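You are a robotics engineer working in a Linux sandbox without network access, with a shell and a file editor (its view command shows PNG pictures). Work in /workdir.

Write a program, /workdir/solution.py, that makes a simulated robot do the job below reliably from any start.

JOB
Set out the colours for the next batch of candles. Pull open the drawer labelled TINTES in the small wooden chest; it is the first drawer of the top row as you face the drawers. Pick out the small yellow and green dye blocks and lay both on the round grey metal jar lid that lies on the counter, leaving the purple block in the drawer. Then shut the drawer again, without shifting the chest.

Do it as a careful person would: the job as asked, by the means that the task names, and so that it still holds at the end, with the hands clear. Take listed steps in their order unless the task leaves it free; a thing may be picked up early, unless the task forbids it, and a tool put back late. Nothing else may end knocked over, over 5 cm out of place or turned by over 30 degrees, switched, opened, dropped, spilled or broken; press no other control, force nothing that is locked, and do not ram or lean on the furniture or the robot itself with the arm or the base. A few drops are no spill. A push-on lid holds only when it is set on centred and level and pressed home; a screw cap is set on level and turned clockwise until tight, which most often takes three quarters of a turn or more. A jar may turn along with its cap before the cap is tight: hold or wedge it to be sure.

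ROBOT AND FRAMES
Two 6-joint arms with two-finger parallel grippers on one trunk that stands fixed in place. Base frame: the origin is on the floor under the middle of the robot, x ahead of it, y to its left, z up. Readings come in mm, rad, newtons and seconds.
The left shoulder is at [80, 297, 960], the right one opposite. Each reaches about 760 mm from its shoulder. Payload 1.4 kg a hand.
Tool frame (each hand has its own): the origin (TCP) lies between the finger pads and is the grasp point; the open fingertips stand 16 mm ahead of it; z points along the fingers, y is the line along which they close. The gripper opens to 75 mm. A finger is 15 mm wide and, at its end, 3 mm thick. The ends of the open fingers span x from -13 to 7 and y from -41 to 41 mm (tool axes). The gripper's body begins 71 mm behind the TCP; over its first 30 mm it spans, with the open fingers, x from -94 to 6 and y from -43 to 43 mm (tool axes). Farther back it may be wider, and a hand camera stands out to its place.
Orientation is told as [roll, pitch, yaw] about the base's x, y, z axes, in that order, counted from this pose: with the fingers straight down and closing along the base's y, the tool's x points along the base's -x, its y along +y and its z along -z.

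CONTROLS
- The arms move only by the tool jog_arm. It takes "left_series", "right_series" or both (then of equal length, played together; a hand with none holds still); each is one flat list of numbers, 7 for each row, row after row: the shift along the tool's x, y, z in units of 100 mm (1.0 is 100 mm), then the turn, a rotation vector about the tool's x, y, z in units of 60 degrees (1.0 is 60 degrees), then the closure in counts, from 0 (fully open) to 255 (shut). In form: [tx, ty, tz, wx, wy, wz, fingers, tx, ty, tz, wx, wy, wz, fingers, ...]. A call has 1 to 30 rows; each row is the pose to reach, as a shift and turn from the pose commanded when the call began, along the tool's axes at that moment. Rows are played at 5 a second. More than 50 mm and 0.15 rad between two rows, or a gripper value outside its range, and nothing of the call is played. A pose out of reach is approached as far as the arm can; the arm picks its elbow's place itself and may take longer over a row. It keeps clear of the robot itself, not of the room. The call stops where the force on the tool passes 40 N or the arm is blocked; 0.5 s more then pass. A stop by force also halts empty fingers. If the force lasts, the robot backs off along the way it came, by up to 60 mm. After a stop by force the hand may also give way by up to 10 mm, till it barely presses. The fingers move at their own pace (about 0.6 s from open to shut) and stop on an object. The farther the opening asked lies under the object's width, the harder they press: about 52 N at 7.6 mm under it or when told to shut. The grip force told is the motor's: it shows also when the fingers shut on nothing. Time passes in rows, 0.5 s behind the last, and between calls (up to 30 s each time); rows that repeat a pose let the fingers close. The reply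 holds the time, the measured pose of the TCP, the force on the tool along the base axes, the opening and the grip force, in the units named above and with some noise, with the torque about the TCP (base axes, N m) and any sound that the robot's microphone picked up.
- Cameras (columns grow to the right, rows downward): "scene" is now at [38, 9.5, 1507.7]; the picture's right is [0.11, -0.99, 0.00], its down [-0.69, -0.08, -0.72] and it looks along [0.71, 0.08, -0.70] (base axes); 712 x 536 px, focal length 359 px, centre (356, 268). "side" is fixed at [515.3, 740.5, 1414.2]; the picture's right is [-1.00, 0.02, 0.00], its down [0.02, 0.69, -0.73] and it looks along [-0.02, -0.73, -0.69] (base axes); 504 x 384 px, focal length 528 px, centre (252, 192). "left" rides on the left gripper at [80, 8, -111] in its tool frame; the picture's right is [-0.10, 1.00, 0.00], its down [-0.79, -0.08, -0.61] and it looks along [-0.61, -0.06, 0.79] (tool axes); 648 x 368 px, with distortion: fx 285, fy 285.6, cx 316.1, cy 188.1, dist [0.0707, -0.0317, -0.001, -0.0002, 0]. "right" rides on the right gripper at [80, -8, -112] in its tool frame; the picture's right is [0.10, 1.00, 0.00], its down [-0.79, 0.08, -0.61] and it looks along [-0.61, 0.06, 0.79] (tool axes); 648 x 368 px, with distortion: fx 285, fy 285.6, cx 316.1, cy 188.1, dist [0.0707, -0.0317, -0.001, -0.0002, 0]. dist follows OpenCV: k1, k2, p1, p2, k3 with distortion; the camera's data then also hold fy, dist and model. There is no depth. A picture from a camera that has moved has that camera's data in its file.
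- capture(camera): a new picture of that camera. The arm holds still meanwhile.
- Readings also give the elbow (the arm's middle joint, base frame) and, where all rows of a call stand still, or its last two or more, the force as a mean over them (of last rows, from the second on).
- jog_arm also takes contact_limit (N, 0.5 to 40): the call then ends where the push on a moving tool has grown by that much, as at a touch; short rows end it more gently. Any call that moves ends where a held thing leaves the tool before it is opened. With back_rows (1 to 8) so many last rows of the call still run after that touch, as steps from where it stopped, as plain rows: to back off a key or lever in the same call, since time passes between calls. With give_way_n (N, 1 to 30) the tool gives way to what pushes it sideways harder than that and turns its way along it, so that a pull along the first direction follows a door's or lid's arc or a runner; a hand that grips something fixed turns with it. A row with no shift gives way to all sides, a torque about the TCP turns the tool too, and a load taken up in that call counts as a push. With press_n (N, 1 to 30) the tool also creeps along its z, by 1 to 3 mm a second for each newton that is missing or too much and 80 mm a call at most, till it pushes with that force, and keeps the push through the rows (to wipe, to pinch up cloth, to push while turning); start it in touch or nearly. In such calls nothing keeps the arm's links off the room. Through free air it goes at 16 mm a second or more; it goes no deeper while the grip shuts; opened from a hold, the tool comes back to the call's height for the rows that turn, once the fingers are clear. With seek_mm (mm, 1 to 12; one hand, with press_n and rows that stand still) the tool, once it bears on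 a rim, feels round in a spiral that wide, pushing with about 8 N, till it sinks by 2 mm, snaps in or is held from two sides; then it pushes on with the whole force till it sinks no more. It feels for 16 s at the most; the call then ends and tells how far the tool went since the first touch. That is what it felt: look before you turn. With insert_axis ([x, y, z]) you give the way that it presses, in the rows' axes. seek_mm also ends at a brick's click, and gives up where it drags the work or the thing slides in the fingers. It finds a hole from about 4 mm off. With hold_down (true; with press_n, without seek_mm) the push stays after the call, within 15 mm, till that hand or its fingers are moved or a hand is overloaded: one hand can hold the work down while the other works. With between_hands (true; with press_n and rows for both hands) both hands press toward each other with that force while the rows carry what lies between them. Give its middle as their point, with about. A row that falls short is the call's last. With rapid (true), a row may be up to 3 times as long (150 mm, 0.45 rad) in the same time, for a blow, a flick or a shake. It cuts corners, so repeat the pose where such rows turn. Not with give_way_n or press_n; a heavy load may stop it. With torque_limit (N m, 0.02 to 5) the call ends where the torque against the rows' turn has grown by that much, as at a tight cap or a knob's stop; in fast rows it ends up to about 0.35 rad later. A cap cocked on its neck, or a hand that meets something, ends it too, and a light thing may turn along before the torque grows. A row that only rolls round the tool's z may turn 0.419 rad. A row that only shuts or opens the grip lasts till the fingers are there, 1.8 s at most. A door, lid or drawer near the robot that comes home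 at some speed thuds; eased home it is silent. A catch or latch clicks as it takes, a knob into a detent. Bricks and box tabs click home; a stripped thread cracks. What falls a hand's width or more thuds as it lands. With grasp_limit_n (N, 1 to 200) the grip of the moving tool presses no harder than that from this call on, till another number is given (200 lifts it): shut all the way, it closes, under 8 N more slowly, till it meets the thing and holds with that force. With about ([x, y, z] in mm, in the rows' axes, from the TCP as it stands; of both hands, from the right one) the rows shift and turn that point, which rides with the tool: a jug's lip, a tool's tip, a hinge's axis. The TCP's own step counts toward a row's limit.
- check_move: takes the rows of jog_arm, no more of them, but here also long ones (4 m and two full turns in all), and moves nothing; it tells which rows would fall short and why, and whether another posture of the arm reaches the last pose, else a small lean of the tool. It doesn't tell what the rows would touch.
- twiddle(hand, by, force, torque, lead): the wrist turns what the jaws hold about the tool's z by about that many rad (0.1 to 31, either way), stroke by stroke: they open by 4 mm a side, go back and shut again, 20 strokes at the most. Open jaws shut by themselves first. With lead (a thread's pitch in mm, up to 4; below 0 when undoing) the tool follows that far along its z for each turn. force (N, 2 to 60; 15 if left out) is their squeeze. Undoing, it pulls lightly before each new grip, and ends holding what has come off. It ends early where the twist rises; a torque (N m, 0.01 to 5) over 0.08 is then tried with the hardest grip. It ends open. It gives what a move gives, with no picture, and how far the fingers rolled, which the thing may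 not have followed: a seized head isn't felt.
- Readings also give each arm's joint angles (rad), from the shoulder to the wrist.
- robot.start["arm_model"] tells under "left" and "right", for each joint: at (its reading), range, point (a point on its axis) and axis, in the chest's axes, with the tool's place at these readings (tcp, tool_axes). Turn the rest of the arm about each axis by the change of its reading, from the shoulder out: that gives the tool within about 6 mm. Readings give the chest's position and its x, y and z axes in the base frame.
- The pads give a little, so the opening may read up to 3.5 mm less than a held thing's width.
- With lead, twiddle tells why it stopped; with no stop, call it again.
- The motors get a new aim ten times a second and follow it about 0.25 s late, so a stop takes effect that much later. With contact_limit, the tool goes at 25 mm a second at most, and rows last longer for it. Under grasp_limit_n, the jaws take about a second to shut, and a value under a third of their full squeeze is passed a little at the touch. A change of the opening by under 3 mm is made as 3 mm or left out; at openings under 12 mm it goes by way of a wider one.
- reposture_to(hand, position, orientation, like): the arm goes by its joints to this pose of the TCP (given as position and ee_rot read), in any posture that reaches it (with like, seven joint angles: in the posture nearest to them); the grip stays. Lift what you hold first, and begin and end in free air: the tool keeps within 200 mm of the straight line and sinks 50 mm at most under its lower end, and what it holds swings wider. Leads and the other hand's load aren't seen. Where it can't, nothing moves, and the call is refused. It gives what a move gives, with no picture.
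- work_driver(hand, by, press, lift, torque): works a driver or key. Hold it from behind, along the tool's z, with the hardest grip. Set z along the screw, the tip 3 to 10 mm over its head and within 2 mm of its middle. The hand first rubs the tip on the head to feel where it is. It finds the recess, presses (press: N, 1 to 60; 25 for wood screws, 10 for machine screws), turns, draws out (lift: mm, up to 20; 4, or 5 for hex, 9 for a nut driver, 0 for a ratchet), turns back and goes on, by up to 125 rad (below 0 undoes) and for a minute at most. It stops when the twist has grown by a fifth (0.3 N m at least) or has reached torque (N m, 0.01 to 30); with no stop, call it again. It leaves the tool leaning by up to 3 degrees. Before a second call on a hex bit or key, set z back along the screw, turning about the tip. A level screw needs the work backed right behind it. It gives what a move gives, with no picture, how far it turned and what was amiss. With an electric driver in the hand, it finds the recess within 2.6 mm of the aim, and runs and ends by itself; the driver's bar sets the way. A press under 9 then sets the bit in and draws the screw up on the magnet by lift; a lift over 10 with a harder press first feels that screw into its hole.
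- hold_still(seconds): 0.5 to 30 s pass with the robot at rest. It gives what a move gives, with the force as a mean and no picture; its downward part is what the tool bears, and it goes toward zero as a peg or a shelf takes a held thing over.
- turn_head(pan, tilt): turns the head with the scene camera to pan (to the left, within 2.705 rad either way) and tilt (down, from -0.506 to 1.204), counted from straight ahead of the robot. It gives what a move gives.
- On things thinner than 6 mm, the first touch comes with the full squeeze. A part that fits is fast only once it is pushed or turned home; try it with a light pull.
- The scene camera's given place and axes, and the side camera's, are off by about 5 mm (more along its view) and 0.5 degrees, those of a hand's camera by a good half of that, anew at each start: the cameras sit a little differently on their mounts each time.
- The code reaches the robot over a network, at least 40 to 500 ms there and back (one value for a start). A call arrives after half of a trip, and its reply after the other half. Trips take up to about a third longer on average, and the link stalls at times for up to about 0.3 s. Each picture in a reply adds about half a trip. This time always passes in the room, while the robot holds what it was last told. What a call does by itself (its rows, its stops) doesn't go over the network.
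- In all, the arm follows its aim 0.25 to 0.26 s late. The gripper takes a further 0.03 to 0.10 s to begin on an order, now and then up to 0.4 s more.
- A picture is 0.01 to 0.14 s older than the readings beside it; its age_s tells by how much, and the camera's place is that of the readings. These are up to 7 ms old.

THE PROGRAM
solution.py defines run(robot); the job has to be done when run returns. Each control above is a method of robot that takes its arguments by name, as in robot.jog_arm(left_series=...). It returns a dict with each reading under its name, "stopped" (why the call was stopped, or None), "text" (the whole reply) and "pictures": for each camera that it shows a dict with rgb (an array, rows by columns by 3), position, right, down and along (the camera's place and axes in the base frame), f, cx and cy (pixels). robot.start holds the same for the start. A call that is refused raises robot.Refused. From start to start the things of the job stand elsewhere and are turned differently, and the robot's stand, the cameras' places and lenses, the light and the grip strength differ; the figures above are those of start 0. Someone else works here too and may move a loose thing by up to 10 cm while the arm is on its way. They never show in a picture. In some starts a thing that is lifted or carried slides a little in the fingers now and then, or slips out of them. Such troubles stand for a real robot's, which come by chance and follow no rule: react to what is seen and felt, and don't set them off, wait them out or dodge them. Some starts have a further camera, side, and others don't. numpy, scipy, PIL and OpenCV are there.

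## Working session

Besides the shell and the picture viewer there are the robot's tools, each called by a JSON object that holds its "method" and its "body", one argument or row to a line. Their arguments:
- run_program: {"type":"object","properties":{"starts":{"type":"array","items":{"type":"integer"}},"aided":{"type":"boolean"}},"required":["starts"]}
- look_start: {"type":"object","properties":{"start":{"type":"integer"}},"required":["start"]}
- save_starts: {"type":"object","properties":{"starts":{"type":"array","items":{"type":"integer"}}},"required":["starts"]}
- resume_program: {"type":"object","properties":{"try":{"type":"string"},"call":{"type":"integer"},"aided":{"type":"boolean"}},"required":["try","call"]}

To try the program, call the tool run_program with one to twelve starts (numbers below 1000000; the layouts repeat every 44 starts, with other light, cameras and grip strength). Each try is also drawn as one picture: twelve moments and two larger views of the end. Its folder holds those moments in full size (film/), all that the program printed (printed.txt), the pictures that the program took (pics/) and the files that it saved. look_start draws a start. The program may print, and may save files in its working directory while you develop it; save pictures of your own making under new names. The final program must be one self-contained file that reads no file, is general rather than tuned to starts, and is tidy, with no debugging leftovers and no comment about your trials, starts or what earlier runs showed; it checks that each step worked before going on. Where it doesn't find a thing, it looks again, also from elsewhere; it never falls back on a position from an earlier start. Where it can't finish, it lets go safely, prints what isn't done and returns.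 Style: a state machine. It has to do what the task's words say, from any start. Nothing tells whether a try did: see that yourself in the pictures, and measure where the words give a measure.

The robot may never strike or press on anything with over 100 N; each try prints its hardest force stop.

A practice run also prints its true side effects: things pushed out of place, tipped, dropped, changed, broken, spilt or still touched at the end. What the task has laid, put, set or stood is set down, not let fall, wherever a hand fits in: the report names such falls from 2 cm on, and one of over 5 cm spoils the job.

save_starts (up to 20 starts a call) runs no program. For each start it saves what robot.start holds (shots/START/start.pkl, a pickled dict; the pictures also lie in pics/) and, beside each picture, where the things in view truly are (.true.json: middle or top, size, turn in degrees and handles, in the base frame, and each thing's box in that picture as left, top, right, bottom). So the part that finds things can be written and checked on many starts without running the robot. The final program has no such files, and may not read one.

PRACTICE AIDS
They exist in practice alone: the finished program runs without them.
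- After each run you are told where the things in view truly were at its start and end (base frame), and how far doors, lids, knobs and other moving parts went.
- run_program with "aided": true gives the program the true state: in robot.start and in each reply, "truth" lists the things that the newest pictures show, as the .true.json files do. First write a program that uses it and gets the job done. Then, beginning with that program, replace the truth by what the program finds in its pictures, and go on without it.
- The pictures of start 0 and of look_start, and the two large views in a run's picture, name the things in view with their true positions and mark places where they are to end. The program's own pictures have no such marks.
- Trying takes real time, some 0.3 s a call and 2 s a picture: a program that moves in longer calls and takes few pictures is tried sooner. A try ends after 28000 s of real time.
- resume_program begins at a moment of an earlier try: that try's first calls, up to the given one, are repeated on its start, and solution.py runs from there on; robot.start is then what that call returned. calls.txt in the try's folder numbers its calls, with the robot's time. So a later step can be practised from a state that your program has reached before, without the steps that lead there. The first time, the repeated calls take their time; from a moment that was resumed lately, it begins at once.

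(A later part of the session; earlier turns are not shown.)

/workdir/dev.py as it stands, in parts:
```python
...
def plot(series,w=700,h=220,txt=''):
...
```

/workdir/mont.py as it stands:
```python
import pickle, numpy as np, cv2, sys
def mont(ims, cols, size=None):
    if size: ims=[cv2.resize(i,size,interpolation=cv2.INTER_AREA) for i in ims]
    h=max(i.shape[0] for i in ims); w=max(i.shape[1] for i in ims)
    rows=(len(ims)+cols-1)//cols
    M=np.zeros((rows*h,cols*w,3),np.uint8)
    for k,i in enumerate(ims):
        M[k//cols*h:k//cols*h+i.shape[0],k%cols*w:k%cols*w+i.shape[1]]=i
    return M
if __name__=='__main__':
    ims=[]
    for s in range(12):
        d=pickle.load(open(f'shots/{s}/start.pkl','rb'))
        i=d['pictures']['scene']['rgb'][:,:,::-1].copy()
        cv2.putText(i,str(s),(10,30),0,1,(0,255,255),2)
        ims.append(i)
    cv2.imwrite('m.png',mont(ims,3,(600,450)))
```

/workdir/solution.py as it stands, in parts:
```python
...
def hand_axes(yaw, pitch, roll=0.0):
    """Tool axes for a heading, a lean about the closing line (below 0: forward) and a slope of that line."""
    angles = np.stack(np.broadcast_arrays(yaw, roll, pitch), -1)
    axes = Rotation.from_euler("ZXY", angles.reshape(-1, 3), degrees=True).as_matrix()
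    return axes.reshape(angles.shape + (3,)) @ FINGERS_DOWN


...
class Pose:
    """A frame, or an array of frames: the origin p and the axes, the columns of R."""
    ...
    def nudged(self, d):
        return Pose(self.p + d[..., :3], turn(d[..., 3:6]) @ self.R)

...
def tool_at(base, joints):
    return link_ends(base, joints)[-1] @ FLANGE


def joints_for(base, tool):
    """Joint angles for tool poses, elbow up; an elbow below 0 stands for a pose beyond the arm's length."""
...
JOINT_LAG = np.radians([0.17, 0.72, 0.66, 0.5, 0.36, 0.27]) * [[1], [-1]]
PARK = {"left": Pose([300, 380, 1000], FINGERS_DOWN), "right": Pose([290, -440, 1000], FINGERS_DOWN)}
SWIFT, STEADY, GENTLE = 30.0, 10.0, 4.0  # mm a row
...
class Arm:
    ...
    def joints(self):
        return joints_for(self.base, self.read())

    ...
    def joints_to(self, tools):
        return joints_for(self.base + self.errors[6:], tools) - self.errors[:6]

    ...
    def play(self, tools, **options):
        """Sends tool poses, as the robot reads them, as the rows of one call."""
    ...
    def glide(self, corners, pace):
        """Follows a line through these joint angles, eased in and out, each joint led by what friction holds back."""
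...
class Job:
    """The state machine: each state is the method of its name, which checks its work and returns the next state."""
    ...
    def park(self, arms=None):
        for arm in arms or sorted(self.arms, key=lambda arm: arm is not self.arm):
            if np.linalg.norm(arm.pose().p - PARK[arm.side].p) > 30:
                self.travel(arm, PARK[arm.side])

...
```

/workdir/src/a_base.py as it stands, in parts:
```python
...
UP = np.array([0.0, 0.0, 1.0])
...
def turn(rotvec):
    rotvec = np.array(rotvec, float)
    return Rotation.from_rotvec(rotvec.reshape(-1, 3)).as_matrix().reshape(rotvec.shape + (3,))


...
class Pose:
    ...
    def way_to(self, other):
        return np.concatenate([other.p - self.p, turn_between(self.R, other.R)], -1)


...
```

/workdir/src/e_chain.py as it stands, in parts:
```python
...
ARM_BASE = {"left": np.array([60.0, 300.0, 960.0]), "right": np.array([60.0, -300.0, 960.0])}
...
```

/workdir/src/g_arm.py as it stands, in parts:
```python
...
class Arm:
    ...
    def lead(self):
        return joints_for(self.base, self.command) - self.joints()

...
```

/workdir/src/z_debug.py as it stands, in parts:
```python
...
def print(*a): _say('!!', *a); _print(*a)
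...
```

View /tmp/o.png

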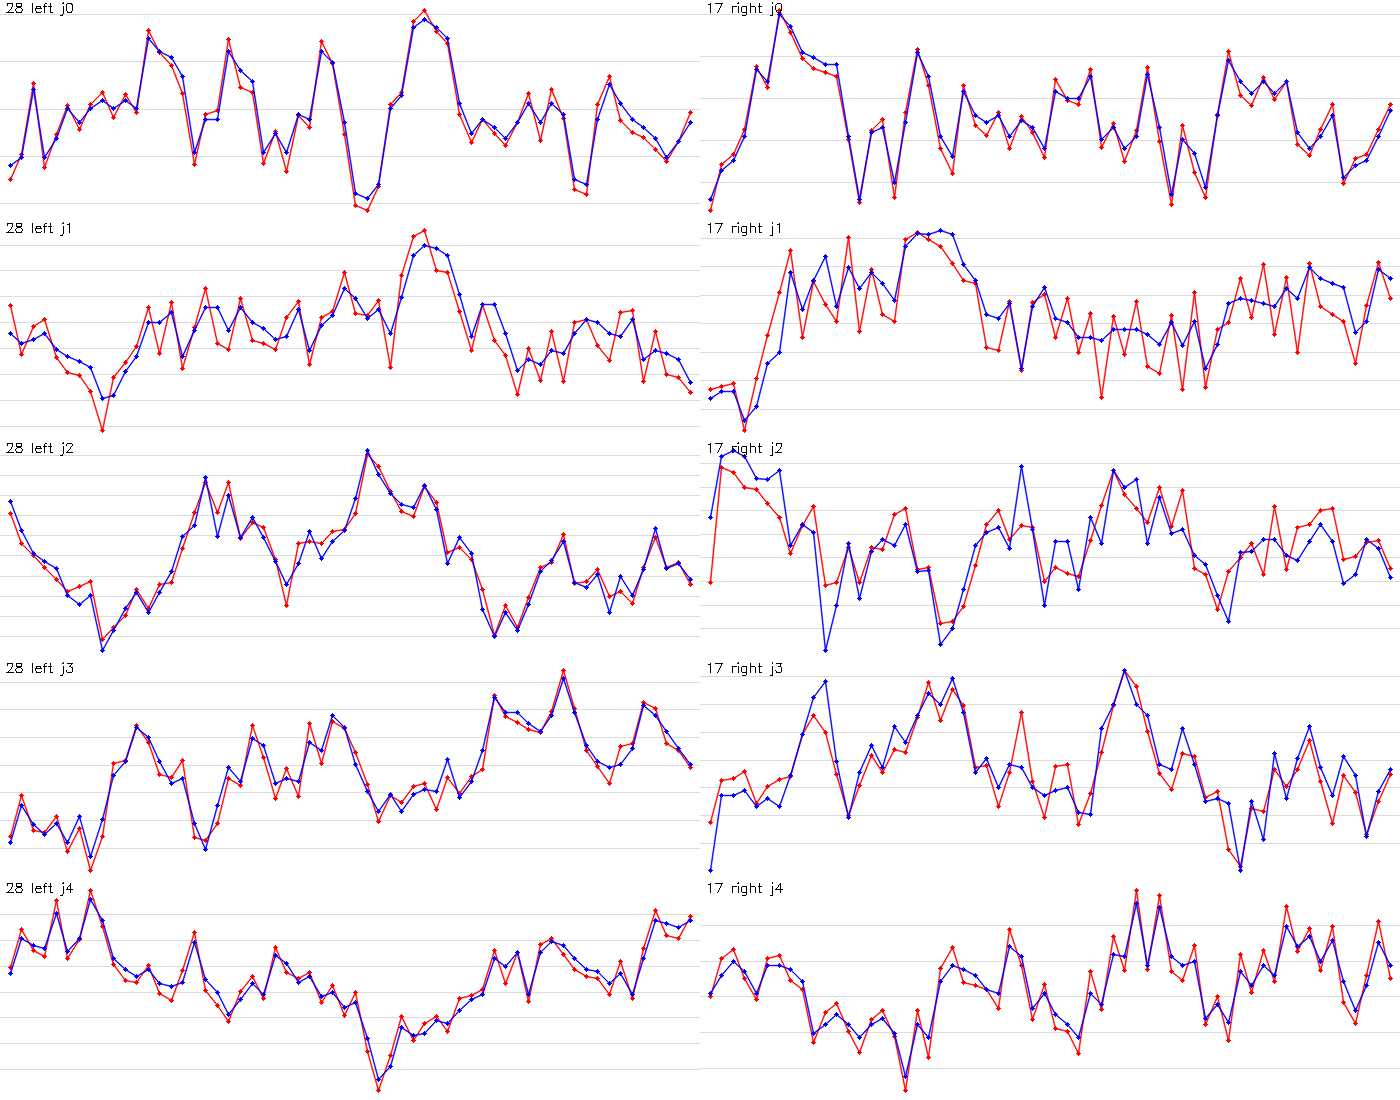

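```bash
cd /workdir; cat > t31.py <<'EOF'
from dev import *
D=np.degrees
for s in (28,17,5):
  for side in ('left','right'):
    L=pickle.load(open(f'runs/010_start{s}/fr.pkl','rb'))
    l=[x for x in L if x['side']==side]
    A=lambda k:np.array([x[k] for x in l])
    raw=A('raw'); sg=1 if side=='right' else -1
    q=D(np.c_[sg*raw[:,0],raw[:,1]-np.pi/2,raw[:,3]-np.radians(13.7),raw[:,4]+np.radians(13.73),-sg*(raw[:,5]-np.pi/2),sg*raw[:,6]])
    aim=D(A('aim')); lead=(aim-q)[1:]; dq=np.diff(q,axis=0); da=np.diff(aim,axis=0)
    S=np.tanh(dq/0.1)
    print(s,side,'corr of residual leads'); 
    res=np.stack([lead[:,j]-np.polyval(np.polyfit(S[:,j],lead[:,j],1),S[:,j]) for j in range(6)],1)
    print(np.corrcoef(res.T)[1], res.std(0))
    if s==28 or s==17 and side=='right':
        X=np.c_[S,da,np.ones(len(S))]
        B=np.linalg.lstsq(X,lead,rcond=None)[0]; print(B.T); print((lead-X@B).std(0))
EOF
python t31.py
```

```text
28 left corr of residual leads
[-0.45  1.   -0.57  0.57  0.14 -0.05] [0.1  0.42 0.48 0.36 0.15 0.12]
[[ 0.11  0.02  0.06  0.02 -0.    0.07  0.07 -0.03 -0.04 -0.01 -0.02 -0.1  -0.04]
 [ 0.08  0.22 -0.13  0.01  0.12 -0.15 -0.12  0.31  0.16  0.07 -0.06  0.18 -0.13]
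 [-0.01 -0.03 -0.01  0.14 -0.15  0.15  0.1  -0.05  0.01 -0.14  0.04 -0.27  0.06]
 [ 0.02  0.04 -0.04 -0.12  0.09 -0.13 -0.1   0.05  0.1   0.23 -0.02  0.21 -0.06]
 [ 0.07  0.03 -0.05  0.01  0.24 -0.02 -0.06  0.    0.06  0.01  0.08  0.06 -0.01]
 [ 0.05  0.01  0.01  0.02  0.01  0.11 -0.06 -0.02 -0.01  0.   -0.02  0.07 -0.02]]
[0.08 0.28 0.43 0.27 0.13 0.1 ]
28 right corr of residual leads
[ 0.14  1.   -0.68  0.61  0.04  0.02] [0.1  0.42 0.57 0.39 0.18 0.14]
[[ 0.18  0.03 -0.    0.01  0.05  0.03  0.03 -0.02  0.02 -0.02 -0.04 -0.03 -0.  ]
 [-0.07  0.21  0.12 -0.06  0.02 -0.18  0.02  0.24 -0.06 -0.02  0.04  0.06  0.15]
 [-0.02  0.21 -0.31  0.21  0.07  0.07  0.01 -0.14  0.14 -0.14 -0.1   0.08 -0.45]
 [ 0.   -0.18  0.09 -0.11  0.03 -0.02 -0.01  0.09  0.02  0.14 -0.01 -0.06  0.15]
 [ 0.01 -0.02 -0.02 -0.03  0.12 -0.06 -0.01  0.02  0.    0.03  0.14  0.04  0.01]
 [-0.    0.06 -0.01 -0.03  0.02  0.09  0.01 -0.02  0.    0.   -0.03  0.11 -0.02]]
[0.09 0.29 0.49 0.32 0.16 0.11]
17 left corr of residual leads
[ 0.06  1.   -0.6   0.42 -0.26 -0.04] [0.11 0.4  0.64 0.43 0.16 0.16]
17 right corr of residual leads
[-0.05  1.   -0.75  0.76  0.21 -0.24] [0.09 0.7  0.94 0.65 0.14 0.15]
[[ 0.21  0.03  0.03  0.04 -0.04  0.01 -0.01 -0.01 -0.   -0.02 -0.   -0.02 -0.05]
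 [-0.11 -0.01 -0.01 -0.33 -0.2  -0.23  0.16  0.36 -0.01  0.21  0.17  0.15 -0.3 ]
 [-0.    0.38 -0.12  0.56  0.24  0.53 -0.14 -0.22  0.13 -0.46 -0.24 -0.44  0.21]
 [-0.01 -0.27  0.03 -0.42 -0.16 -0.36  0.08  0.14 -0.05  0.38  0.17  0.31 -0.18]
 [-0.03 -0.03 -0.07 -0.08  0.28 -0.05  0.02  0.01  0.04  0.05  0.08  0.04  0.03]
 [ 0.02 -0.01  0.01  0.05 -0.01  0.14 -0.04 -0.01  0.   -0.05  0.    0.05  0.07]]
[0.08 0.46 0.75 0.48 0.12 0.13]
5 left corr of residual leads
[ 0.29  1.   -0.55  0.43 -0.2   0.17] [0.14 0.33 0.53 0.38 0.16 0.18]
5 right corr of residual leads
[ 0.06  1.   -0.54  0.57  0.06  0.01] [0.1  0.48 0.77 0.55 0.17 0.16]
```

```bash
cd /workdir; cat > /tmp/exp.py <<'EOF'

import pickle
def run(robot):
    job = Job(robot); job.park(); rng = np.random.default_rng(1); L = []
    for arm, p, ang in ((job.arms[0], [420, 120, 980], (-40, -15)), (job.arms[1], [560, -60, 980], (70, -35))):
        arm.glide(arm.joints_to(Pose(p, hand_axes(*ang))), SWIFT)
        home = arm.joints()
        def rec():
            r = arm.link.readings; s = arm.side
            return dict(raw=r[s + '_joint angles'], F=r[s + '_force'], T=r[s + '_ft_torque'], q=arm.joints(), text=r['text'])
        for k in range(90):
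            n = [1, 4, 8][k % 3]
            now = arm.joints(); cmd = joints_for(arm.base, arm.command)
            step = np.radians(rng.choice([0.1, 0.25, 0.6, 1.5], 6)) * np.where(rng.random(6) < 0.5 + 8 * (home - now), 1, -1)
            if k >= 45:
                step = step * (np.arange(6) == (1 + (k - 45) // 15))
            lead = np.sign(step) * JOINT_LAG[0]
            same = (np.sign(cmd - now) == np.sign(step)) | (step == 0)
            aim = np.where(same, cmd + step, now + step + lead)
            rows = np.linspace(cmd, aim, n + 1)[1:]
            arm.play(tool_at(arm.base, rows)); a = rec()
            arm.play(tool_at(arm.base, np.tile(aim, (8, 1)))); b = rec()
            L.append(dict(side=arm.side, n=n, aim=aim, step=step, a=a, b=b))
        arm.glide(arm.joints_to(PARK[arm.side]), SWIFT)
    pickle.dump(L, open('fr.pkl', 'wb'))
EOF
cat src/[a-y]_*.py /tmp/exp.py > solution.py
```

```text
(no output)
```

{"method": "run_program", "body": {
  "starts": [17]
}}

```text
start 17: the program ran to its end; ended at 750 s after 368 calls; force stops 0; side effects: none; picture: runs/011_start17/film.png
truly, at the start (base frame, mm): dye drawer middle [731.0, -73.0, 830.0], slid to 0.0 (shut 0.0, open 100.0); metal jar lid middle [620.0, 90.0, 726.0], turned -69.0 degrees; wick drawer middle [731.0, -180.0, 830.0], slid to 0.0 (shut 0.0, open 100.0); tag drawer middle [731.0, -288.0, 830.0], slid to 0.0 (shut 0.0, open 100.0); cork drawer middle [731.0, -180.0, 753.0], slid to 0.0 (shut 0.0, open 100.0); small drawer chest middle [752.0, -180.0, 801.0], turned -90.0 degrees; sundries drawer middle [731.0, -288.0, 753.0], slid to 0.0 (shut 0.0, open 100.0); clip drawer middle [731.0, -73.0, 753.0], slid to 0.0 (shut 0.0, open 100.0)
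truly, at the end (base frame, mm): dye drawer middle [731.0, -73.0, 830.0], slid to 0.0 (shut 0.0, open 100.0); metal jar lid middle [620.0, 90.0, 726.0], turned -69.0 degrees; black hot plate dial middle [641.0, 525.0, 786.0], turned to 0.0 degrees (shut 0.0, open 180.0)
truly, parts that move: dye drawer slides from 0 (shut) to 100 (open) mm: 0 at the start, 0 to 0 on the way, 0 at the end; wick drawer slides from 0 (shut) to 100 (open) mm: 0 at the start, 0 to 0 on the way, 0 at the end; tag drawer slides from 0 (shut) to 100 (open) mm: 0 at the start, 0 to 0 on the way, 0 at the end; cork drawer slides from 0 (shut) to 100 (open) mm: 0 at the start, 0 to 0 on the way, 0 at the end; sundries drawer slides from 0 (shut) to 100 (open) mm: 0 at the start, 0 to 0 on the way, 0 at the end; clip drawer slides from 0 (shut) to 100 (open) mm: 0 at the start, 0 to 0 on the way, 0 at the end; black hot plate dial turns from 0 (shut) to 180 (open) degrees: 0 at the start, 0 to 0 on the way, 0 at the end
```

```bash
cd /workdir; cat > t32.py <<'EOF'
from dev import *
D=np.degrees
L=pickle.load(open(f'runs/011_start17/fr.pkl','rb'))
print(L[100]['b']['text'])
cols=[]
for side in ('left','right'):
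    l=[x for x in L if x['side']==side]; sg=1 if side=='right' else -1
    Q=lambda raw:np.c_[sg*raw[:,0],raw[:,1]-np.pi/2,raw[:,3]-np.radians(13.7),raw[:,4]+np.radians(13.73),-sg*(raw[:,5]-np.pi/2),sg*raw[:,6]]
    qa=Q(np.array([x['a']['raw'] for x in l])); qb=Q(np.array([x['b']['raw'] for x in l])); aim=np.array([x['aim'] for x in l])
    tau=[]
    for x,q in zip(l,qb):
        J=tool_at(ARM_BASE[side],q).way_to(tool_at(ARM_BASE[side],q+1e-4*np.eye(6)))/1e-4*[1e-3,1e-3,1e-3,1,1,1]
        tau.append(J@np.r_[x['b']['F'],x['b']['T']])
    tau=np.array(tau); lead=D(aim-qb)
    print(side,'home',D(qb[0]),'creep',D(qb-qa).std(0))
    ims=[]
    for j in range(5):
        c=np.polyfit(lead[:,j],tau[:,j],1); print(j,'Kp %.1f Nm/rad'%D(c[0]),'off %.2f'%c[1],'corr %.2f'%np.corrcoef(lead[:,j],tau[:,j])[0,1],'tau range',tau[:,j].min().round(2),tau[:,j].max().round(2))
        ims.append(plot([D(aim[:,j]),D(qb[:,j]),D(qb[:,j])-tau[:,j]/np.radians([80,80,80,10,10][j])],txt=f'{side} j{j}'))
    cols.append(np.vstack(ims))
cv2.imwrite('/tmp/o.png',np.hstack(cols))
EOF
python t32.py
```

```text
t: 425.6
left_position: [293.8, 378.6, 1001.2]
left_ee_rot: [0.002, 0.01, -0.004]
left_force: [1.1, 0.3, -0.1]
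left_mean force: [1.89, 0.33, 0.42]
left_ft_torque: [0.0, -0.01, -0.02]
left_finger_gap: 75.0
left_finger_force: 0.2
left_joint angles: [-0.272, 0.073, 0.0, 1.667, 1.412, 1.576, -0.276]
left_elbow: [98.0, 310.9, 1222.9]
right_position: [549.4, -75.4, 950.2]
right_ee_rot: [0.042, -0.588, 1.187]
right_force: [-7.7, -1.1, -1.7]
right_mean force: [-7.23, -1.64, -2.0]
right_ft_torque: [-0.04, 0.01, -0.01]
right_finger_gap: 75.0
right_finger_force: 0.0
right_joint angles: [0.344, 0.939, 0.0, 0.611, 1.206, 1.114, -0.764]
right_elbow: [279.0, -220.9, 1116.0]
right joints allow a turn about the tool's z of: [0.349, -1.222]
chest position: [0.1, -0.0, 959.9]
chest axes: [[1.0, 0.0, 0.0], [0.0, 1.0, 0.0], [0.0, 0.0, 1.0]]
head pan, tilt: [0.133, 0.845]
left home [-26.81 -64.1   59.41  79.45  -3.2   12.32] creep [0.05 0.06 0.06 0.03 0.04 0.03]
0 Kp -30.3 Nm/rad off -0.01 corr -0.27 tau range -0.49 0.61
1 Kp 0.2 Nm/rad off 0.14 corr 0.01 tau range -1.0 1.12
2 Kp -42.6 Nm/rad off 0.01 corr -0.29 tau range -1.8 1.9
3 Kp -13.6 Nm/rad off 0.07 corr -0.09 tau range -1.35 1.43
4 Kp -7.4 Nm/rad off -0.00 corr -0.33 tau range -0.23 0.26
right home [ 22.69 -35.68  23.2   83.4   24.8  -41.6 ] creep [0.04 0.04 0.11 0.05 0.02 0.03]
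0 Kp -55.9 Nm/rad off -0.05 corr -0.39 tau range -0.91 1.18
1 Kp -10.4 Nm/rad off 0.00 corr -0.20 tau range -0.9 1.52
2 Kp 15.9 Nm/rad off -0.18 corr 0.31 tau range -1.68 1.93
3 Kp -24.0 Nm/rad off -0.25 corr -0.28 tau range -1.77 1.89
4 Kp -4.8 Nm/rad off -0.03 corr -0.17 tau range -0.28 0.28
```

View /tmp/o.png

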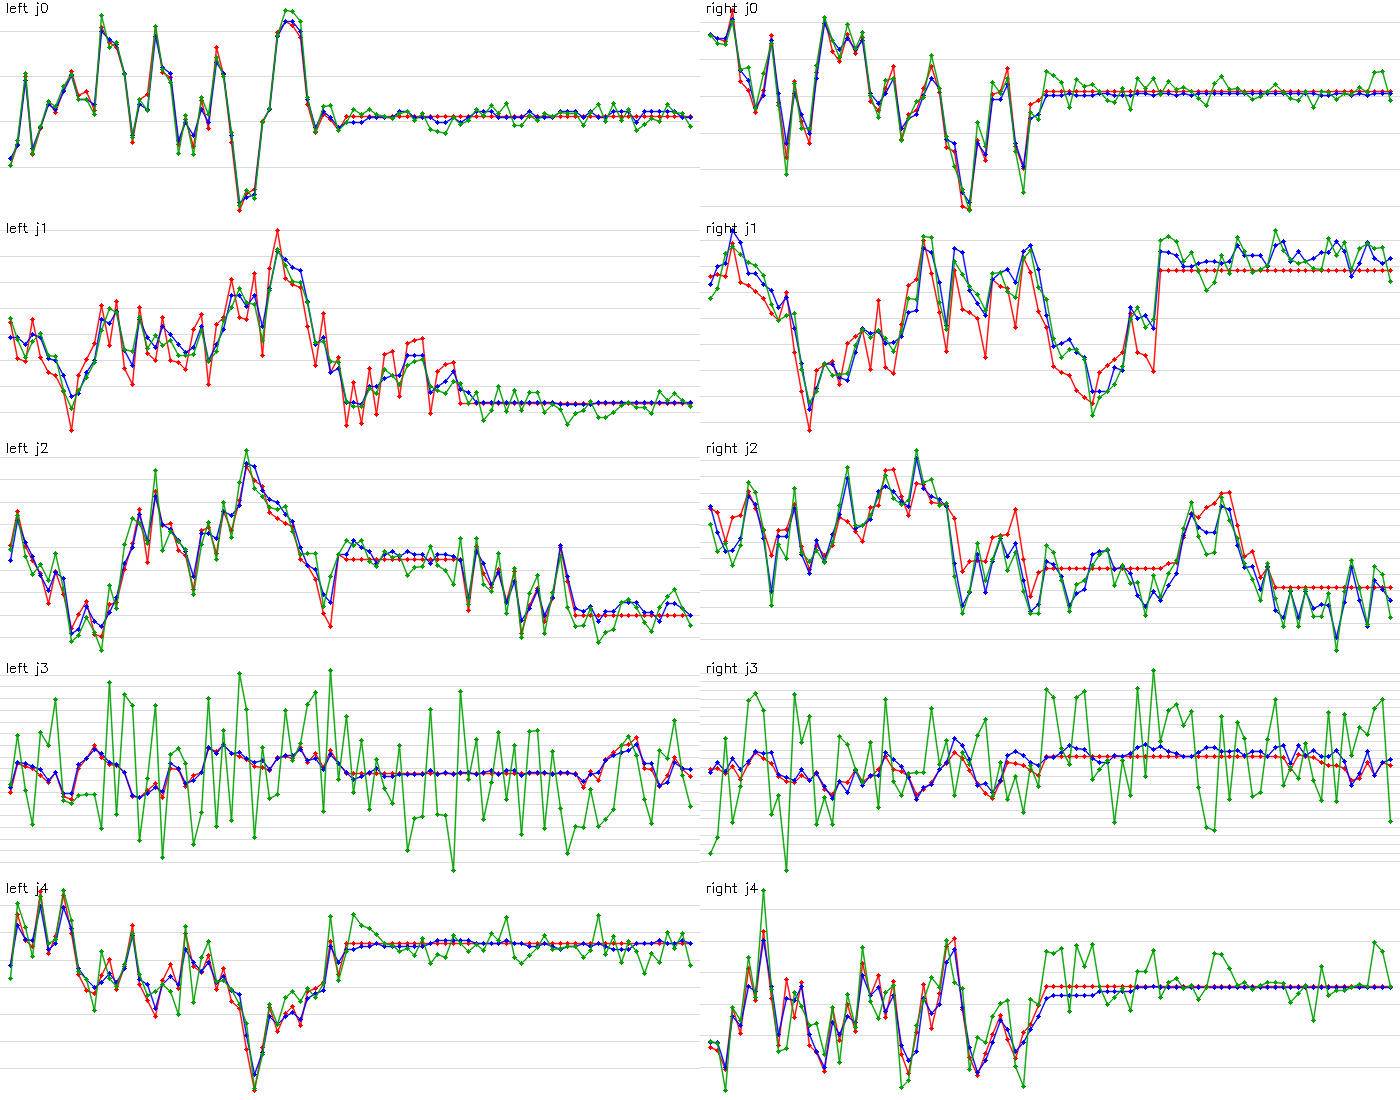

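```bash
cd /workdir; cat > t32.py <<'EOF'
from dev import *
D=np.degrees
L=pickle.load(open(f'runs/011_start17/fr.pkl','rb'))
for side in ('left','right'):
    l=[x for x in L if x['side']==side]; sg=1 if side=='right' else -1
    Q=lambda raw:np.c_[sg*raw[:,0],raw[:,1]-np.pi/2,raw[:,3]-np.radians(13.7),raw[:,4]+np.radians(13.73),-sg*(raw[:,5]-np.pi/2),sg*raw[:,6]]
    qb=Q(np.array([x['b']['raw'] for x in l])); aim=np.array([x['aim'] for x in l]); B=ARM_BASE[side]
    for k in range(45,90):
        x=l[k]; q=qb[k]
        J=tool_at(B,q).way_to(tool_at(B,q+1e-4*np.eye(6)))/1e-4*[1e-3,1e-3,1e-3,1,1,1]; tau=J@np.r_[x['b']['F'],x['b']['T']]
        e=tool_at(B,aim[k]).way_to(tool_at(B,x['b']['q'])); R=turn(-UP*q[0]); m=tool_at(B,aim[k-1]).way_to(tool_at(B,aim[k]))
        print(side[0],k,'n',x['n'],'daim',D(aim[k]-aim[k-1])[1:4],'dq',D(qb[k]-qb[k-1])[1:4],'lead',D(aim[k]-q)[1:4],'tau',tau[1:4],'mv',(R@m[:3])[[0,2]],'err',(R@e[:3])[[0,2]],'%.2f'%D(R@e[3:])[1])
EOF
python t32.py
```

```text
l 45 n 1 daim [ 1.67 -0.    0.  ] dq [ 0.    0.63 -0.57] lead [ 0.77 -0.87  0.48] tau [0.19 0.32 0.2 ] mv [  0.92 -11.15] err [-1.59  1.03] -0.35
l 46 n 4 daim [-1.57  0.   -0.  ] dq [-0.06 -0.34  0.17] lead [-0.75 -0.53  0.31] tau [ 0.14 -0.43 -0.55] mv [-0.85 10.47] err [-0.33 -7.05] 1.02
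l 47 n 8 daim [ 2.11  0.   -0.  ] dq [ 0.69 -0.17  0.4 ] lead [ 0.67 -0.36 -0.09] tau [0.14 0.63 0.56] mv [  1.08 -14.05] err [-1.81  3.41] -0.39
l 48 n 1 daim [-1.75 -0.    0.  ] dq [ 0.   -0.52  0.34] lead [-1.07  0.16 -0.44] tau [ 0.4   0.17 -0.12] mv [-0.86 11.66] err [-0.37 -5.85] 1.17
l 49 n 4 daim [ 2.3 -0.   0. ] dq [ 0.29  0.4  -0.74] lead [ 0.94 -0.24  0.31] tau [-0.49 -0.15  0.17] mv [  1.05 -15.35] err [-0.17  5.6 ] -1.05
l 50 n 8 daim [ 0.1 -0.   0. ] dq [0.11 0.11 0.  ] lead [ 0.92 -0.36  0.31] tau [-0.02  0.35  0.39] mv [ 0.03 -0.67] err [-0.16  5.07] -0.90
l 51 n 1 daim [-1.71  0.   -0.  ] dq [ 0.   -0.23  0.23] lead [-0.78 -0.13  0.08] tau [ 0.46 -0.11 -0.43] mv [-0.7 11.4] err [ 0.11 -5.33] 0.78
l 52 n 4 daim [2.03 0.   0.  ] dq [0.8  0.23 0.  ] lead [ 0.45 -0.36  0.08] tau [0.55 1.46 1.13] mv [  0.8  -13.59] err [-0.78  2.05] -0.32
l 53 n 8 daim [ 0.1 -0.   0. ] dq [ 0.   -0.11  0.  ] lead [ 0.55 -0.24  0.08] tau [0.32 0.83 0.66] mv [ 0.03 -0.67] err [-0.73  2.62] -0.42
l 54 n 1 daim [ 0.1 -0.   0. ] dq [0. 0. 0.] lead [ 0.65 -0.24  0.08] tau [0.22 0.73 0.63] mv [ 0.03 -0.67] err [-0.75  3.29] -0.52
l 55 n 4 daim [-2.9  0.   0. ] dq [-1.43 -0.4   0.29] lead [-0.82  0.16 -0.21] tau [-0.31 -1.06 -0.91] mv [-1.22 19.36] err [ 0.02 -5.06] 0.89
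l 56 n 8 daim [ 1.63  0.   -0.  ] dq [ 0.23  0.4  -0.29] lead [ 0.58 -0.24  0.08] tau [0.25 0.71 0.6 ] mv [  0.8  -10.86] err [-0.92  2.99] -0.55
l 57 n 1 daim [0.25 0.   0.  ] dq [0.17 0.   0.11] lead [ 0.66 -0.24 -0.04] tau [0.61 1.02 0.64] mv [ 0.1  -1.67] err [-1.2   2.96] -0.33
l 58 n 4 daim [ 0.1 -0.   0. ] dq [ 0.4  -0.11 -0.11] lead [ 0.36 -0.13  0.08] tau [0.57 1.73 1.43] mv [ 0.04 -0.67] err [-0.16  2.03] -0.28
l 59 n 8 daim [-1.6  0.  -0. ] dq [-0.69 -0.17  0.11] lead [-0.56  0.04 -0.04] tau [-0.32 -1.39 -1.21] mv [-0.73 10.72] err [ 0.52 -3.49] 0.51
l 60 n 1 daim [-0.   -2.23  0.  ] dq [-0.11 -1.6   0.  ] lead [-0.45 -0.58 -0.04] tau [0.61 0.49 0.1 ] mv [ 8.   10.96] err [-2.14 -6.04] 1.09
l 61 n 4 daim [-0.    2.82 -0.  ] dq [-0.4   2.01 -0.11] lead [-0.04  0.23  0.08] tau [-0.53 -0.84 -0.52] mv [-10.18 -13.79] err [1.23 0.95] -0.25
l 62 n 8 daim [ 0.   -1.21  0.  ] dq [ 0.   -0.52  0.11] lead [-0.04 -0.46 -0.04] tau [0.97 1.32 0.7 ] mv [4.44 5.85] err [-1.69 -2.2 ] 0.43
l 63 n 1 daim [ 0.  -0.6  0. ] dq [ 0.   -0.92  0.17] lead [-0.04 -0.14 -0.21] tau [0.45 0.46 0.18] mv [2.16 2.94] err [-1.57 -0.84] 0.45
l 64 n 4 daim [0.   0.81 0.  ] dq [ 0.    0.52 -0.29] lead [-0.04  0.15  0.08] tau [-0.88 -1.2  -0.63] mv [-2.91 -3.95] err [1.25 0.81] -0.30
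l 65 n 8 daim [ 0.   -1.44  0.  ] dq [ 0.   -1.32  0.29] lead [-0.04  0.03 -0.21] tau [0.48 0.71 0.42] mv [5.15 7.06] err [-1.22 -0.46] 0.31
l 66 n 1 daim [0.   1.31 0.  ] dq [0.   0.92 0.  ] lead [-0.04  0.42 -0.21] tau [-0.67 -0.8  -0.38] mv [-4.7  -6.46] err [1.11 1.71] -0.18
l 67 n 4 daim [ 0.   -2.74  0.  ] dq [ 0.   -1.72 -0.4 ] lead [-0.04 -0.6   0.19] tau [0.43 1.08 0.88] mv [ 9.65 13.61] err [-1.25 -2.81] 0.46
l 68 n 8 daim [0.   1.25 0.  ] dq [0.   0.52 0.29] lead [-0.04  0.14 -0.09] tau [-0.57 -0.95 -0.6 ] mv [-4.33 -6.27] err [-0.46  0.56] -0.01
l 69 n 1 daim [0.   0.78 0.  ] dq [0.  0.8 0. ] lead [-0.04  0.11 -0.09] tau [-0.54 -0.94 -0.62] mv [-2.75 -3.84] err [-0.35  0.21] 0.03
l 70 n 4 daim [ 0.  -1.5  0. ] dq [ 0.   -1.09  0.  ] lead [-0.04 -0.3  -0.09] tau [0.54 1.13 0.84] mv [5.27 7.46] err [-1.41 -1.55] 0.41
l 71 n 8 daim [ 0.    1.02 -0.  ] dq [ 0.    0.8  -0.17] lead [-0.04 -0.09  0.08] tau [ 0.11 -0.27 -0.33] mv [-3.55 -5.07] err [ 0.21 -0.28] -0.05
l 72 n 1 daim [0.   2.26 0.  ] dq [-0.06  2.29  0.17] lead [ 0.01 -0.12 -0.09] tau [0.31 0.73 0.54] mv [ -8.2  -11.03] err [-0.76 -0.46] 0.16
l 73 n 4 daim [ 0.  -1.5  0. ] dq [ 0.   -1.38  0.  ] lead [ 0.01 -0.25 -0.09] tau [1.12 1.9  1.21] mv [5.5  7.29] err [-1.1  -1.05] 0.29
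l 74 n 8 daim [ 0.  -1.5 -0. ] dq [ 0.   -1.43 -0.17] lead [ 0.01 -0.31  0.08] tau [0.52 1.08 0.78] mv [5.31 7.43] err [-0.69 -0.98] 0.14
l 75 n 1 daim [ 0.   -0.   -1.19] dq [ 0.   -0.11 -0.63] lead [ 0.01 -0.2  -0.48] tau [0.35 0.85 0.68] mv [5.   0.84] err [-2.83 -1.02] 0.72
l 76 n 4 daim [-0.    0.    1.37] dq [0.   0.23 0.63] lead [ 0.01 -0.43  0.26] tau [-0.16  0.15  0.22] mv [-5.78 -0.96] err [-0.22 -1.26] 0.07
l 77 n 8 daim [ 0.   -0.   -0.82] dq [ 0.06 -0.69  0.11] lead [-0.04  0.26 -0.68] tau [0.82 1.28 0.79] mv [3.46 0.56] err [-1.63  1.18] 0.35
l 78 n 1 daim [0.  0.  1.8] dq [0.   0.46 1.09] lead [-0.04 -0.2   0.03] tau [0.8  1.34 0.88] mv [-7.57 -1.15] err [-0.69 -1.17] 0.22
l 79 n 4 daim [ 0.  -0.   0.6] dq [0.  0.  0.4] lead [-0.04 -0.2   0.23] tau [0.54 1.12 0.81] mv [-2.54 -0.33] err [ 0.11 -1.04] 0.05
l 80 n 8 daim [ 0.  -0.   0.6] dq [0.   0.4  0.29] lead [-0.04 -0.6   0.54] tau [ 0.14  0.01 -0.1 ] mv [-2.54 -0.31] err [ 0.24 -2.83] 0.11
l 81 n 1 daim [-0.  -0.   0.1] dq [0.   0.   0.11] lead [-0.04 -0.6   0.53] tau [-0.01 -0.18 -0.21] mv [-0.42 -0.05] err [ 0.12 -2.88] 0.12
l 82 n 4 daim [ 0.  -0.   0.6] dq [0.   0.   0.57] lead [-0.04 -0.6   0.56] tau [0.25 0.35 0.18] mv [-2.54 -0.27] err [ 0.24 -3.01] 0.07
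l 83 n 8 daim [ 0.   -0.   -2.61] dq [ 0.   -0.46 -1.66] lead [-0.04 -0.14 -0.4 ] tau [0.25 0.62 0.53] mv [11.06  1.39] err [-2.04 -1.  ] 0.56
l 84 n 1 daim [ 0.  -0.  -0.1] dq [0. 0. 0.] lead [-0.04 -0.14 -0.5 ] tau [0.57 1.2  0.89] mv [0.42 0.06] err [-2.29 -0.96] 0.66
l 85 n 4 daim [ 0.   0.  -1.5] dq [ 0.   -0.4  -1.83] lead [-0.04  0.26 -0.16] tau [-0.58 -0.85 -0.51] mv [6.31 1.04] err [0.35 1.4 ] -0.09
l 86 n 8 daim [ 0.   -0.    0.99] dq [0.   0.8  0.23] lead [-0.04 -0.54  0.59] tau [-0.09 -0.4  -0.36] mv [-4.15 -0.7 ] err [ 0.65 -2.6 ] 0.01
l 87 n 1 daim [ 0.  -0.   1.5] dq [0.   0.   1.66] lead [-0.04 -0.54  0.43] tau [-0.47 -0.88 -0.63] mv [-6.33 -0.93] err [ 0.04 -2.47] 0.13
l 88 n 4 daim [-0.    0.   -0.99] dq [ 0.   -0.23 -0.46] lead [-0.04 -0.31 -0.1 ] tau [-0.1   0.02  0.11] mv [4.19 0.6 ] err [-1.56 -1.67] 0.42
l 89 n 8 daim [ 0.   0.  -0.6] dq [ 0.   -0.29 -0.11] lead [-0.04 -0.03 -0.59] tau [0.19 0.66 0.56] mv [2.53 0.4 ] err [-2.66 -0.76] 0.61
r 45 n 1 daim [-1.5  0.   0. ] dq [-1.2  -0.23  0.  ] lead [-0.75 -0.19  0.19] tau [-0.43 -1.05 -1.24] mv [-0.37 13.37] err [ 0.68 -7.18] 0.55
r 46 n 4 daim [-0.25  0.   -0.  ] dq [ 0.11 -0.69  0.69] lead [-1.12  0.5  -0.49] tau [ 0.74  0.34 -0.08] mv [-0.1   2.23] err [ 0.13 -7.41] 0.80
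r 47 n 8 daim [-0.1  0.  -0. ] dq [ 0.17 -1.78  0.8 ] lead [-1.39  2.28 -1.3 ] tau [0.58 0.56 0.39] mv [-0.04  0.89] err [ 1.36 -1.6 ] 0.21
r 48 n 1 daim [-0.6  0.  -0. ] dq [-0.52  0.69 -0.4 ] lead [-1.47  1.59 -0.9 ] tau [-0.15 -0.76 -1.03] mv [-0.28  5.34] err [ 1.37 -5.34] 0.56
r 49 n 4 daim [-0.25 -0.    0.  ] dq [-0.17  0.29 -0.06] lead [-1.55  1.3  -0.84] tau [ 0.11 -0.72 -1.18] mv [-0.13  2.22] err [ 1.05 -7.77] 0.85
r 50 n 8 daim [-0.25  0.    0.  ] dq [-1.32  2.12 -1.15] lead [-0.49 -0.82  0.31] tau [1.31 0.96 0.42] mv [-0.14  2.22] err [-0.16 -8.29] 0.81
r 51 n 1 daim [ 1.22 -0.    0.  ] dq [ 0.    0.17 -0.4 ] lead [ 0.73 -0.99  0.71] tau [0.32 0.26 0.14] mv [  0.6  -10.82] err [-0.33  1.43] -0.38
r 52 n 4 daim [ 0.25 -0.    0.  ] dq [0.   0.11 0.  ] lead [ 0.98 -1.1   0.71] tau [ 0.02 -0.02 -0.05] mv [ 0.1  -2.23] err [-0.41  3.26] -0.63
r 53 n 8 daim [ 0.25 -0.    0.  ] dq [ 0.92 -1.2   0.8 ] lead [ 0.31  0.1  -0.09] tau [0.89 1.38 1.37] mv [ 0.09 -2.23] err [-0.23  3.39] -0.41
r 54 n 1 daim [ 0.25  0.   -0.  ] dq [-0.11  0.17 -0.17] lead [ 0.68 -0.07  0.08] tau [-0.24 -0.08  0.06] mv [ 0.08 -2.23] err [-0.23  5.11] -0.66
r 55 n 4 daim [ 1.5 -0.   0. ] dq [ 2.41 -0.4   0.4 ] lead [-0.23  0.33 -0.32] tau [0.6  0.88 0.85] mv [  0.25 -13.37] err [-0.31 -0.72] 0.21
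r 56 n 8 daim [-1.5  0.  -0. ] dq [-0.4  -1.38  0.69] lead [-1.33  1.7  -1.01] tau [-0.58 -1.1  -1.21] mv [-0.25 13.37] err [ 0.41 -3.59] 0.54
r 57 n 1 daim [-0.1 -0.   0. ] dq [ 0.11 -0.69  0.4 ] lead [-1.54  2.39 -1.41] tau [0.65 0.77 0.66] mv [-0.03  0.89] err [ 0.9  -2.98] 0.53
r 58 n 4 daim [-0.6  0.  -0. ] dq [-0.52  0.97 -0.57] lead [-1.63  1.42 -0.84] tau [-0.49 -1.32 -1.61] mv [-0.21  5.34] err [ 1.1  -8.12] 0.97
r 59 n 8 daim [ 3.86 -0.    0.  ] dq [ 2.98 -0.57  0.29] lead [-0.74  1.99 -1.12] tau [-0.61 -0.38 -0.1 ] mv [  0.36 -34.45] err [1.11 2.63] -0.24
r 60 n 1 daim [0.   0.25 0.  ] dq [-0.06  0.92 -0.52] lead [-0.68  1.32 -0.61] tau [-0.9  -1.02 -0.84] mv [-0.72 -1.28] err [1.41 0.61] -0.19
r 61 n 4 daim [-0.   0.1 -0. ] dq [-0.11  0.74 -0.29] lead [-0.57  0.68 -0.32] tau [-0.77 -1.07 -1.  ] mv [-0.29 -0.51] err [ 0.53 -1.88] 0.15
r 62 n 8 daim [0.  1.5 0. ] dq [-0.4   2.35 -0.4 ] lead [-0.17 -0.17  0.08] tau [-0.25 -0.58 -0.64] mv [-4.44 -7.63] err [ 0.01 -2.14] 0.18
r 63 n 1 daim [0.  1.5 0. ] dq [0.   1.26 0.  ] lead [-0.17  0.07  0.08] tau [-0.75 -1.04 -0.93] mv [-4.64 -7.52] err [ 0.34 -1.23] -0.05
r 64 n 4 daim [-0.   -0.25 -0.  ] dq [ 0.11 -0.8   0.57] lead [-0.28  0.62 -0.49] tau [0.41 0.72 0.72] mv [0.79 1.24] err [-0.06  0.43] 0.09
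r 65 n 8 daim [-0.   0.6 -0. ] dq [ 0.06 -0.29  0.52] lead [-0.34  1.51 -1.01] tau [1.52 1.93 1.64] mv [-1.9  -2.98] err [0.56 3.41] -0.25
r 66 n 1 daim [0.   0.25 0.  ] dq [0. 0. 0.] lead [-0.34  1.76 -1.01] tau [1.08 1.74 1.69] mv [-0.8  -1.24] err [1.36 4.85] -0.50
r 67 n 4 daim [0.  0.6 0. ] dq [-0.06  1.6  -0.4 ] lead [-0.28  0.75 -0.61] tau [-0.41 -0.72 -0.7 ] mv [-1.94 -2.95] err [0.32 1.2 ] -0.05
r 68 n 8 daim [-0.   0.1 -0. ] dq [ 0.06 -0.17  0.  ] lead [-0.34  1.02 -0.61] tau [0.6  1.02 0.99] mv [-0.33 -0.49] err [0.79 1.39] -0.07
r 69 n 1 daim [ 0.   -2.05  0.  ] dq [ 0.63 -2.23  0.11] lead [-0.97  1.21 -0.72] tau [-0.46 -0.63 -0.56] mv [ 6.52 10.15] err [ 0.58 -2.67] 0.32
r 70 n 4 daim [ 0.   -1.86  0.  ] dq [-0.4  -1.38 -0.63] lead [-0.57  0.72 -0.09] tau [-0.25 -0.36 -0.35] mv [5.61 9.43] err [ 1.36 -1.4 ] -0.09
r 71 n 8 daim [0.   0.25 0.  ] dq [0.   0.06 0.52] lead [-0.57  0.91 -0.61] tau [0.88 1.08 0.92] mv [-0.73 -1.28] err [-0.13 -0.52] 0.18
r 72 n 1 daim [-0.   -1.57 -0.  ] dq [ 0.   -1.38  0.  ] lead [-0.57  0.72 -0.61] tau [0.75 0.95 0.85] mv [4.53 8.07] err [-0.5  -1.09] 0.31
r 73 n 4 daim [-0.   0.6 -0. ] dq [-0.4   1.38 -0.69] lead [-0.17 -0.06  0.08] tau [-0.05 -0.27 -0.36] mv [-1.7 -3.1] err [ 0.57 -1.6 ] 0.04
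r 74 n 8 daim [-0.   -1.21 -0.  ] dq [ 0.8  -2.69  1.09] lead [-0.97  1.42 -1.01] tau [-0.84 -1.08 -0.99] mv [3.4  6.27] err [-0.49 -2.77] 0.48
r 75 n 1 daim [ 0.  -0.  -0.1] dq [ 0.17 -0.4   0.23] lead [-1.14  1.82 -1.34] tau [0.53 0.81 0.82] mv [0.4 0.1] err [-0.65 -2.27] 0.58
r 76 n 4 daim [ 0.  -0.  -1.5] dq [-0.8   1.6  -2.12] lead [-0.34  0.22 -0.72] tau [-0.13 -0.02  0.08] mv [6.03 1.58] err [-2.15 -2.74] 0.75
r 77 n 8 daim [-0.   -0.    1.77] dq [ 0.4  -1.6   2.18] lead [-0.74  1.82 -1.12] tau [0.67 0.78 0.68] mv [-7.13 -1.85] err [0.17 1.1 ] 0.12
r 78 n 1 daim [-0.    0.   -0.25] dq [-0.4  1.6 -1.2] lead [-0.34  0.22 -0.17] tau [-0.03 -0.18 -0.25] mv [1.01 0.25] err [ 0.16 -1.64] 0.18
r 79 n 4 daim [-0.   0.  -0.1] dq [ 0.11 -1.09  0.63] lead [-0.45  1.31 -0.9 ] tau [0.49 0.66 0.62] mv [0.4 0.1] err [0.09 1.46] -0.04
r 80 n 8 daim [-0.   0.  -0.6] dq [ 0.23  0.29 -0.8 ] lead [-0.68  1.02 -0.7 ] tau [0.9  1.04 0.89] mv [2.42 0.62] err [-0.05 -0.76] 0.22
r 81 n 1 daim [-0.    0.   -0.25] dq [ 0.   -0.06  0.  ] lead [-0.68  1.08 -0.95] tau [-0.77 -1.   -0.91] mv [1.01 0.26] err [-0.52 -1.42] 0.44
r 82 n 4 daim [-0.   0.  -0.1] dq [ 0.46 -2.01  0.8 ] lead [-1.14  3.08 -1.85] tau [0.77 1.06 1.04] mv [0.4  0.11] err [1.   3.87] -0.16
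r 83 n 8 daim [-0.    0.   -0.25] dq [-0.4   2.18 -1.32] lead [-0.74  0.91 -0.78] tau [-0.51 -0.9  -0.96] mv [1.   0.27] err [-0.5 -2.4] 0.53
r 84 n 1 daim [-0.   0.  -1.5] dq [-0.97  2.12 -2.86] lead [ 0.23 -1.21  0.58] tau [-0.42 -0.64 -0.61] mv [6.   1.71] err [-0.77 -3.51] 0.28
r 85 n 4 daim [ 0.   -0.    0.25] dq [ 0.52 -2.01  1.49] lead [-0.28  0.79 -0.66] tau [-0.78 -1.02 -0.94] mv [-1.  -0.3] err [-0.06  1.48] -0.01
r 86 n 8 daim [ 0.   -0.    1.85] dq [ 0.8  -1.6   2.58] lead [-1.08  2.4  -1.39] tau [ 0.04 -0.2  -0.34] mv [-7.4  -2.05] err [0.92 2.04] -0.07
r 87 n 1 daim [ 0.  -0.  -1.5] dq [-0.63  2.81 -2.86] lead [-0.45 -0.41 -0.03] tau [-0.56 -1.21 -1.37] mv [6.02 1.65] err [-1.04 -5.81] 0.70
r 88 n 4 daim [ 0.  -0.   1.5] dq [-0.17 -0.52  1.55] lead [-0.28  0.11 -0.07] tau [-0.85 -1.29 -1.28] mv [-6.02 -1.65] err [ 0.15 -1.96] 0.15
r 89 n 8 daim [-0.    0.   -0.25] dq [ 0.17 -0.69  0.34] lead [-0.45  0.79 -0.67] tau [1.21 1.46 1.26] mv [1.01 0.26] err [-0.31 -0.43] 0.26
```

```bash
cd /workdir; cat > /tmp/exp.py <<'EOF'

import pickle
def run(robot):
    job = Job(robot); job.park(); L = []
    arm = job.arms[1]
    q = np.radians([0, -36, 23, 83, 0, 0])
    arm.glide(q, SWIFT)
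    def rec(tag):
        r = arm.link.readings; s = arm.side
        L.append(dict(tag=tag, raw=r[s + '_joint angles'], F=r[s + '_force'], q=arm.joints(), aim=joints_for(arm.base, arm.command), p=arm.command.p.copy()))
    for tag, d in (('x', [0.2, 0, 0, 0, 0, 0]), ('pitch', [0, 0, 0, 0, 0.001, 0]), ('z', [0, 0, 0.4, 0, 0, 0])):
        for sg in [-1] * 30 + [1] * 30:
            arm.play(arm.command.nudged(sg * np.array([d, d], float))); rec(tag)
    arm.glide(arm.joints_to(PARK[arm.side]), SWIFT)
    pickle.dump(L, open('fr.pkl', 'wb'))
EOF
cat src/[a-y]_*.py /tmp/exp.py > solution.py
```

```text
(no output)
```

{"method": "run_program", "body": {
  "starts": [17]
}}

```text
start 17: the program ran to its end; ended at 226 s after 184 calls; force stops 0; side effects: none; picture: runs/012_start17/film.png
truly, at the start (base frame, mm): dye drawer middle [731.0, -73.0, 830.0], slid to 0.0 (shut 0.0, open 100.0); metal jar lid middle [620.0, 90.0, 726.0], turned -69.0 degrees; wick drawer middle [731.0, -180.0, 830.0], slid to 0.0 (shut 0.0, open 100.0); tag drawer middle [731.0, -288.0, 830.0], slid to 0.0 (shut 0.0, open 100.0); cork drawer middle [731.0, -180.0, 753.0], slid to 0.0 (shut 0.0, open 100.0); small drawer chest middle [752.0, -180.0, 801.0], turned -90.0 degrees; sundries drawer middle [731.0, -288.0, 753.0], slid to 0.0 (shut 0.0, open 100.0); clip drawer middle [731.0, -73.0, 753.0], slid to 0.0 (shut 0.0, open 100.0)
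truly, at the end (base frame, mm): dye drawer middle [731.0, -73.0, 830.0], slid to 0.0 (shut 0.0, open 100.0); metal jar lid middle [620.0, 90.0, 726.0], turned -69.0 degrees; black hot plate dial middle [641.0, 525.0, 786.0], turned to 0.0 degrees (shut 0.0, open 180.0)
truly, parts that move: dye drawer slides from 0 (shut) to 100 (open) mm: 0 at the start, 0 to 0 on the way, 0 at the end; wick drawer slides from 0 (shut) to 100 (open) mm: 0 at the start, 0 to 0 on the way, 0 at the end; tag drawer slides from 0 (shut) to 100 (open) mm: 0 at the start, 0 to 0 on the way, 0 at the end; cork drawer slides from 0 (shut) to 100 (open) mm: 0 at the start, 0 to 0 on the way, 0 at the end; sundries drawer slides from 0 (shut) to 100 (open) mm: 0 at the start, 0 to 0 on the way, 0 at the end; clip drawer slides from 0 (shut) to 100 (open) mm: 0 at the start, 0 to 0 on the way, 0 at the end; black hot plate dial turns from 0 (shut) to 180 (open) degrees: 0 at the start, 0 to 0 on the way, 0 at the end
```

```bash
cd /workdir; cat > t32.py <<'EOF'
from dev import *
D=np.degrees
L=pickle.load(open(f'runs/012_start17/fr.pkl','rb')); sg=1
Q=lambda raw:np.c_[sg*raw[:,0],raw[:,1]-np.pi/2,raw[:,3]-np.radians(13.7),raw[:,4]+np.radians(13.73),-sg*(raw[:,5]-np.pi/2),sg*raw[:,6]]
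q=Q(np.array([x['raw'] for x in L])); aim=np.array([x['aim'] for x in L]); F=np.array([x['F'] for x in L])
ims=[plot([D(aim[:,j]),D(q[:,j])],w=1400,h=260,txt=f'j{j}') for j in (1,2,3)]+[plot([F[:,0],F[:,2]],w=1400,h=200,txt='Fx Fz')]
cv2.imwrite('/tmp/o.png',np.vstack(ims))
EOF
python t32.py
```

```text
(no output)
```

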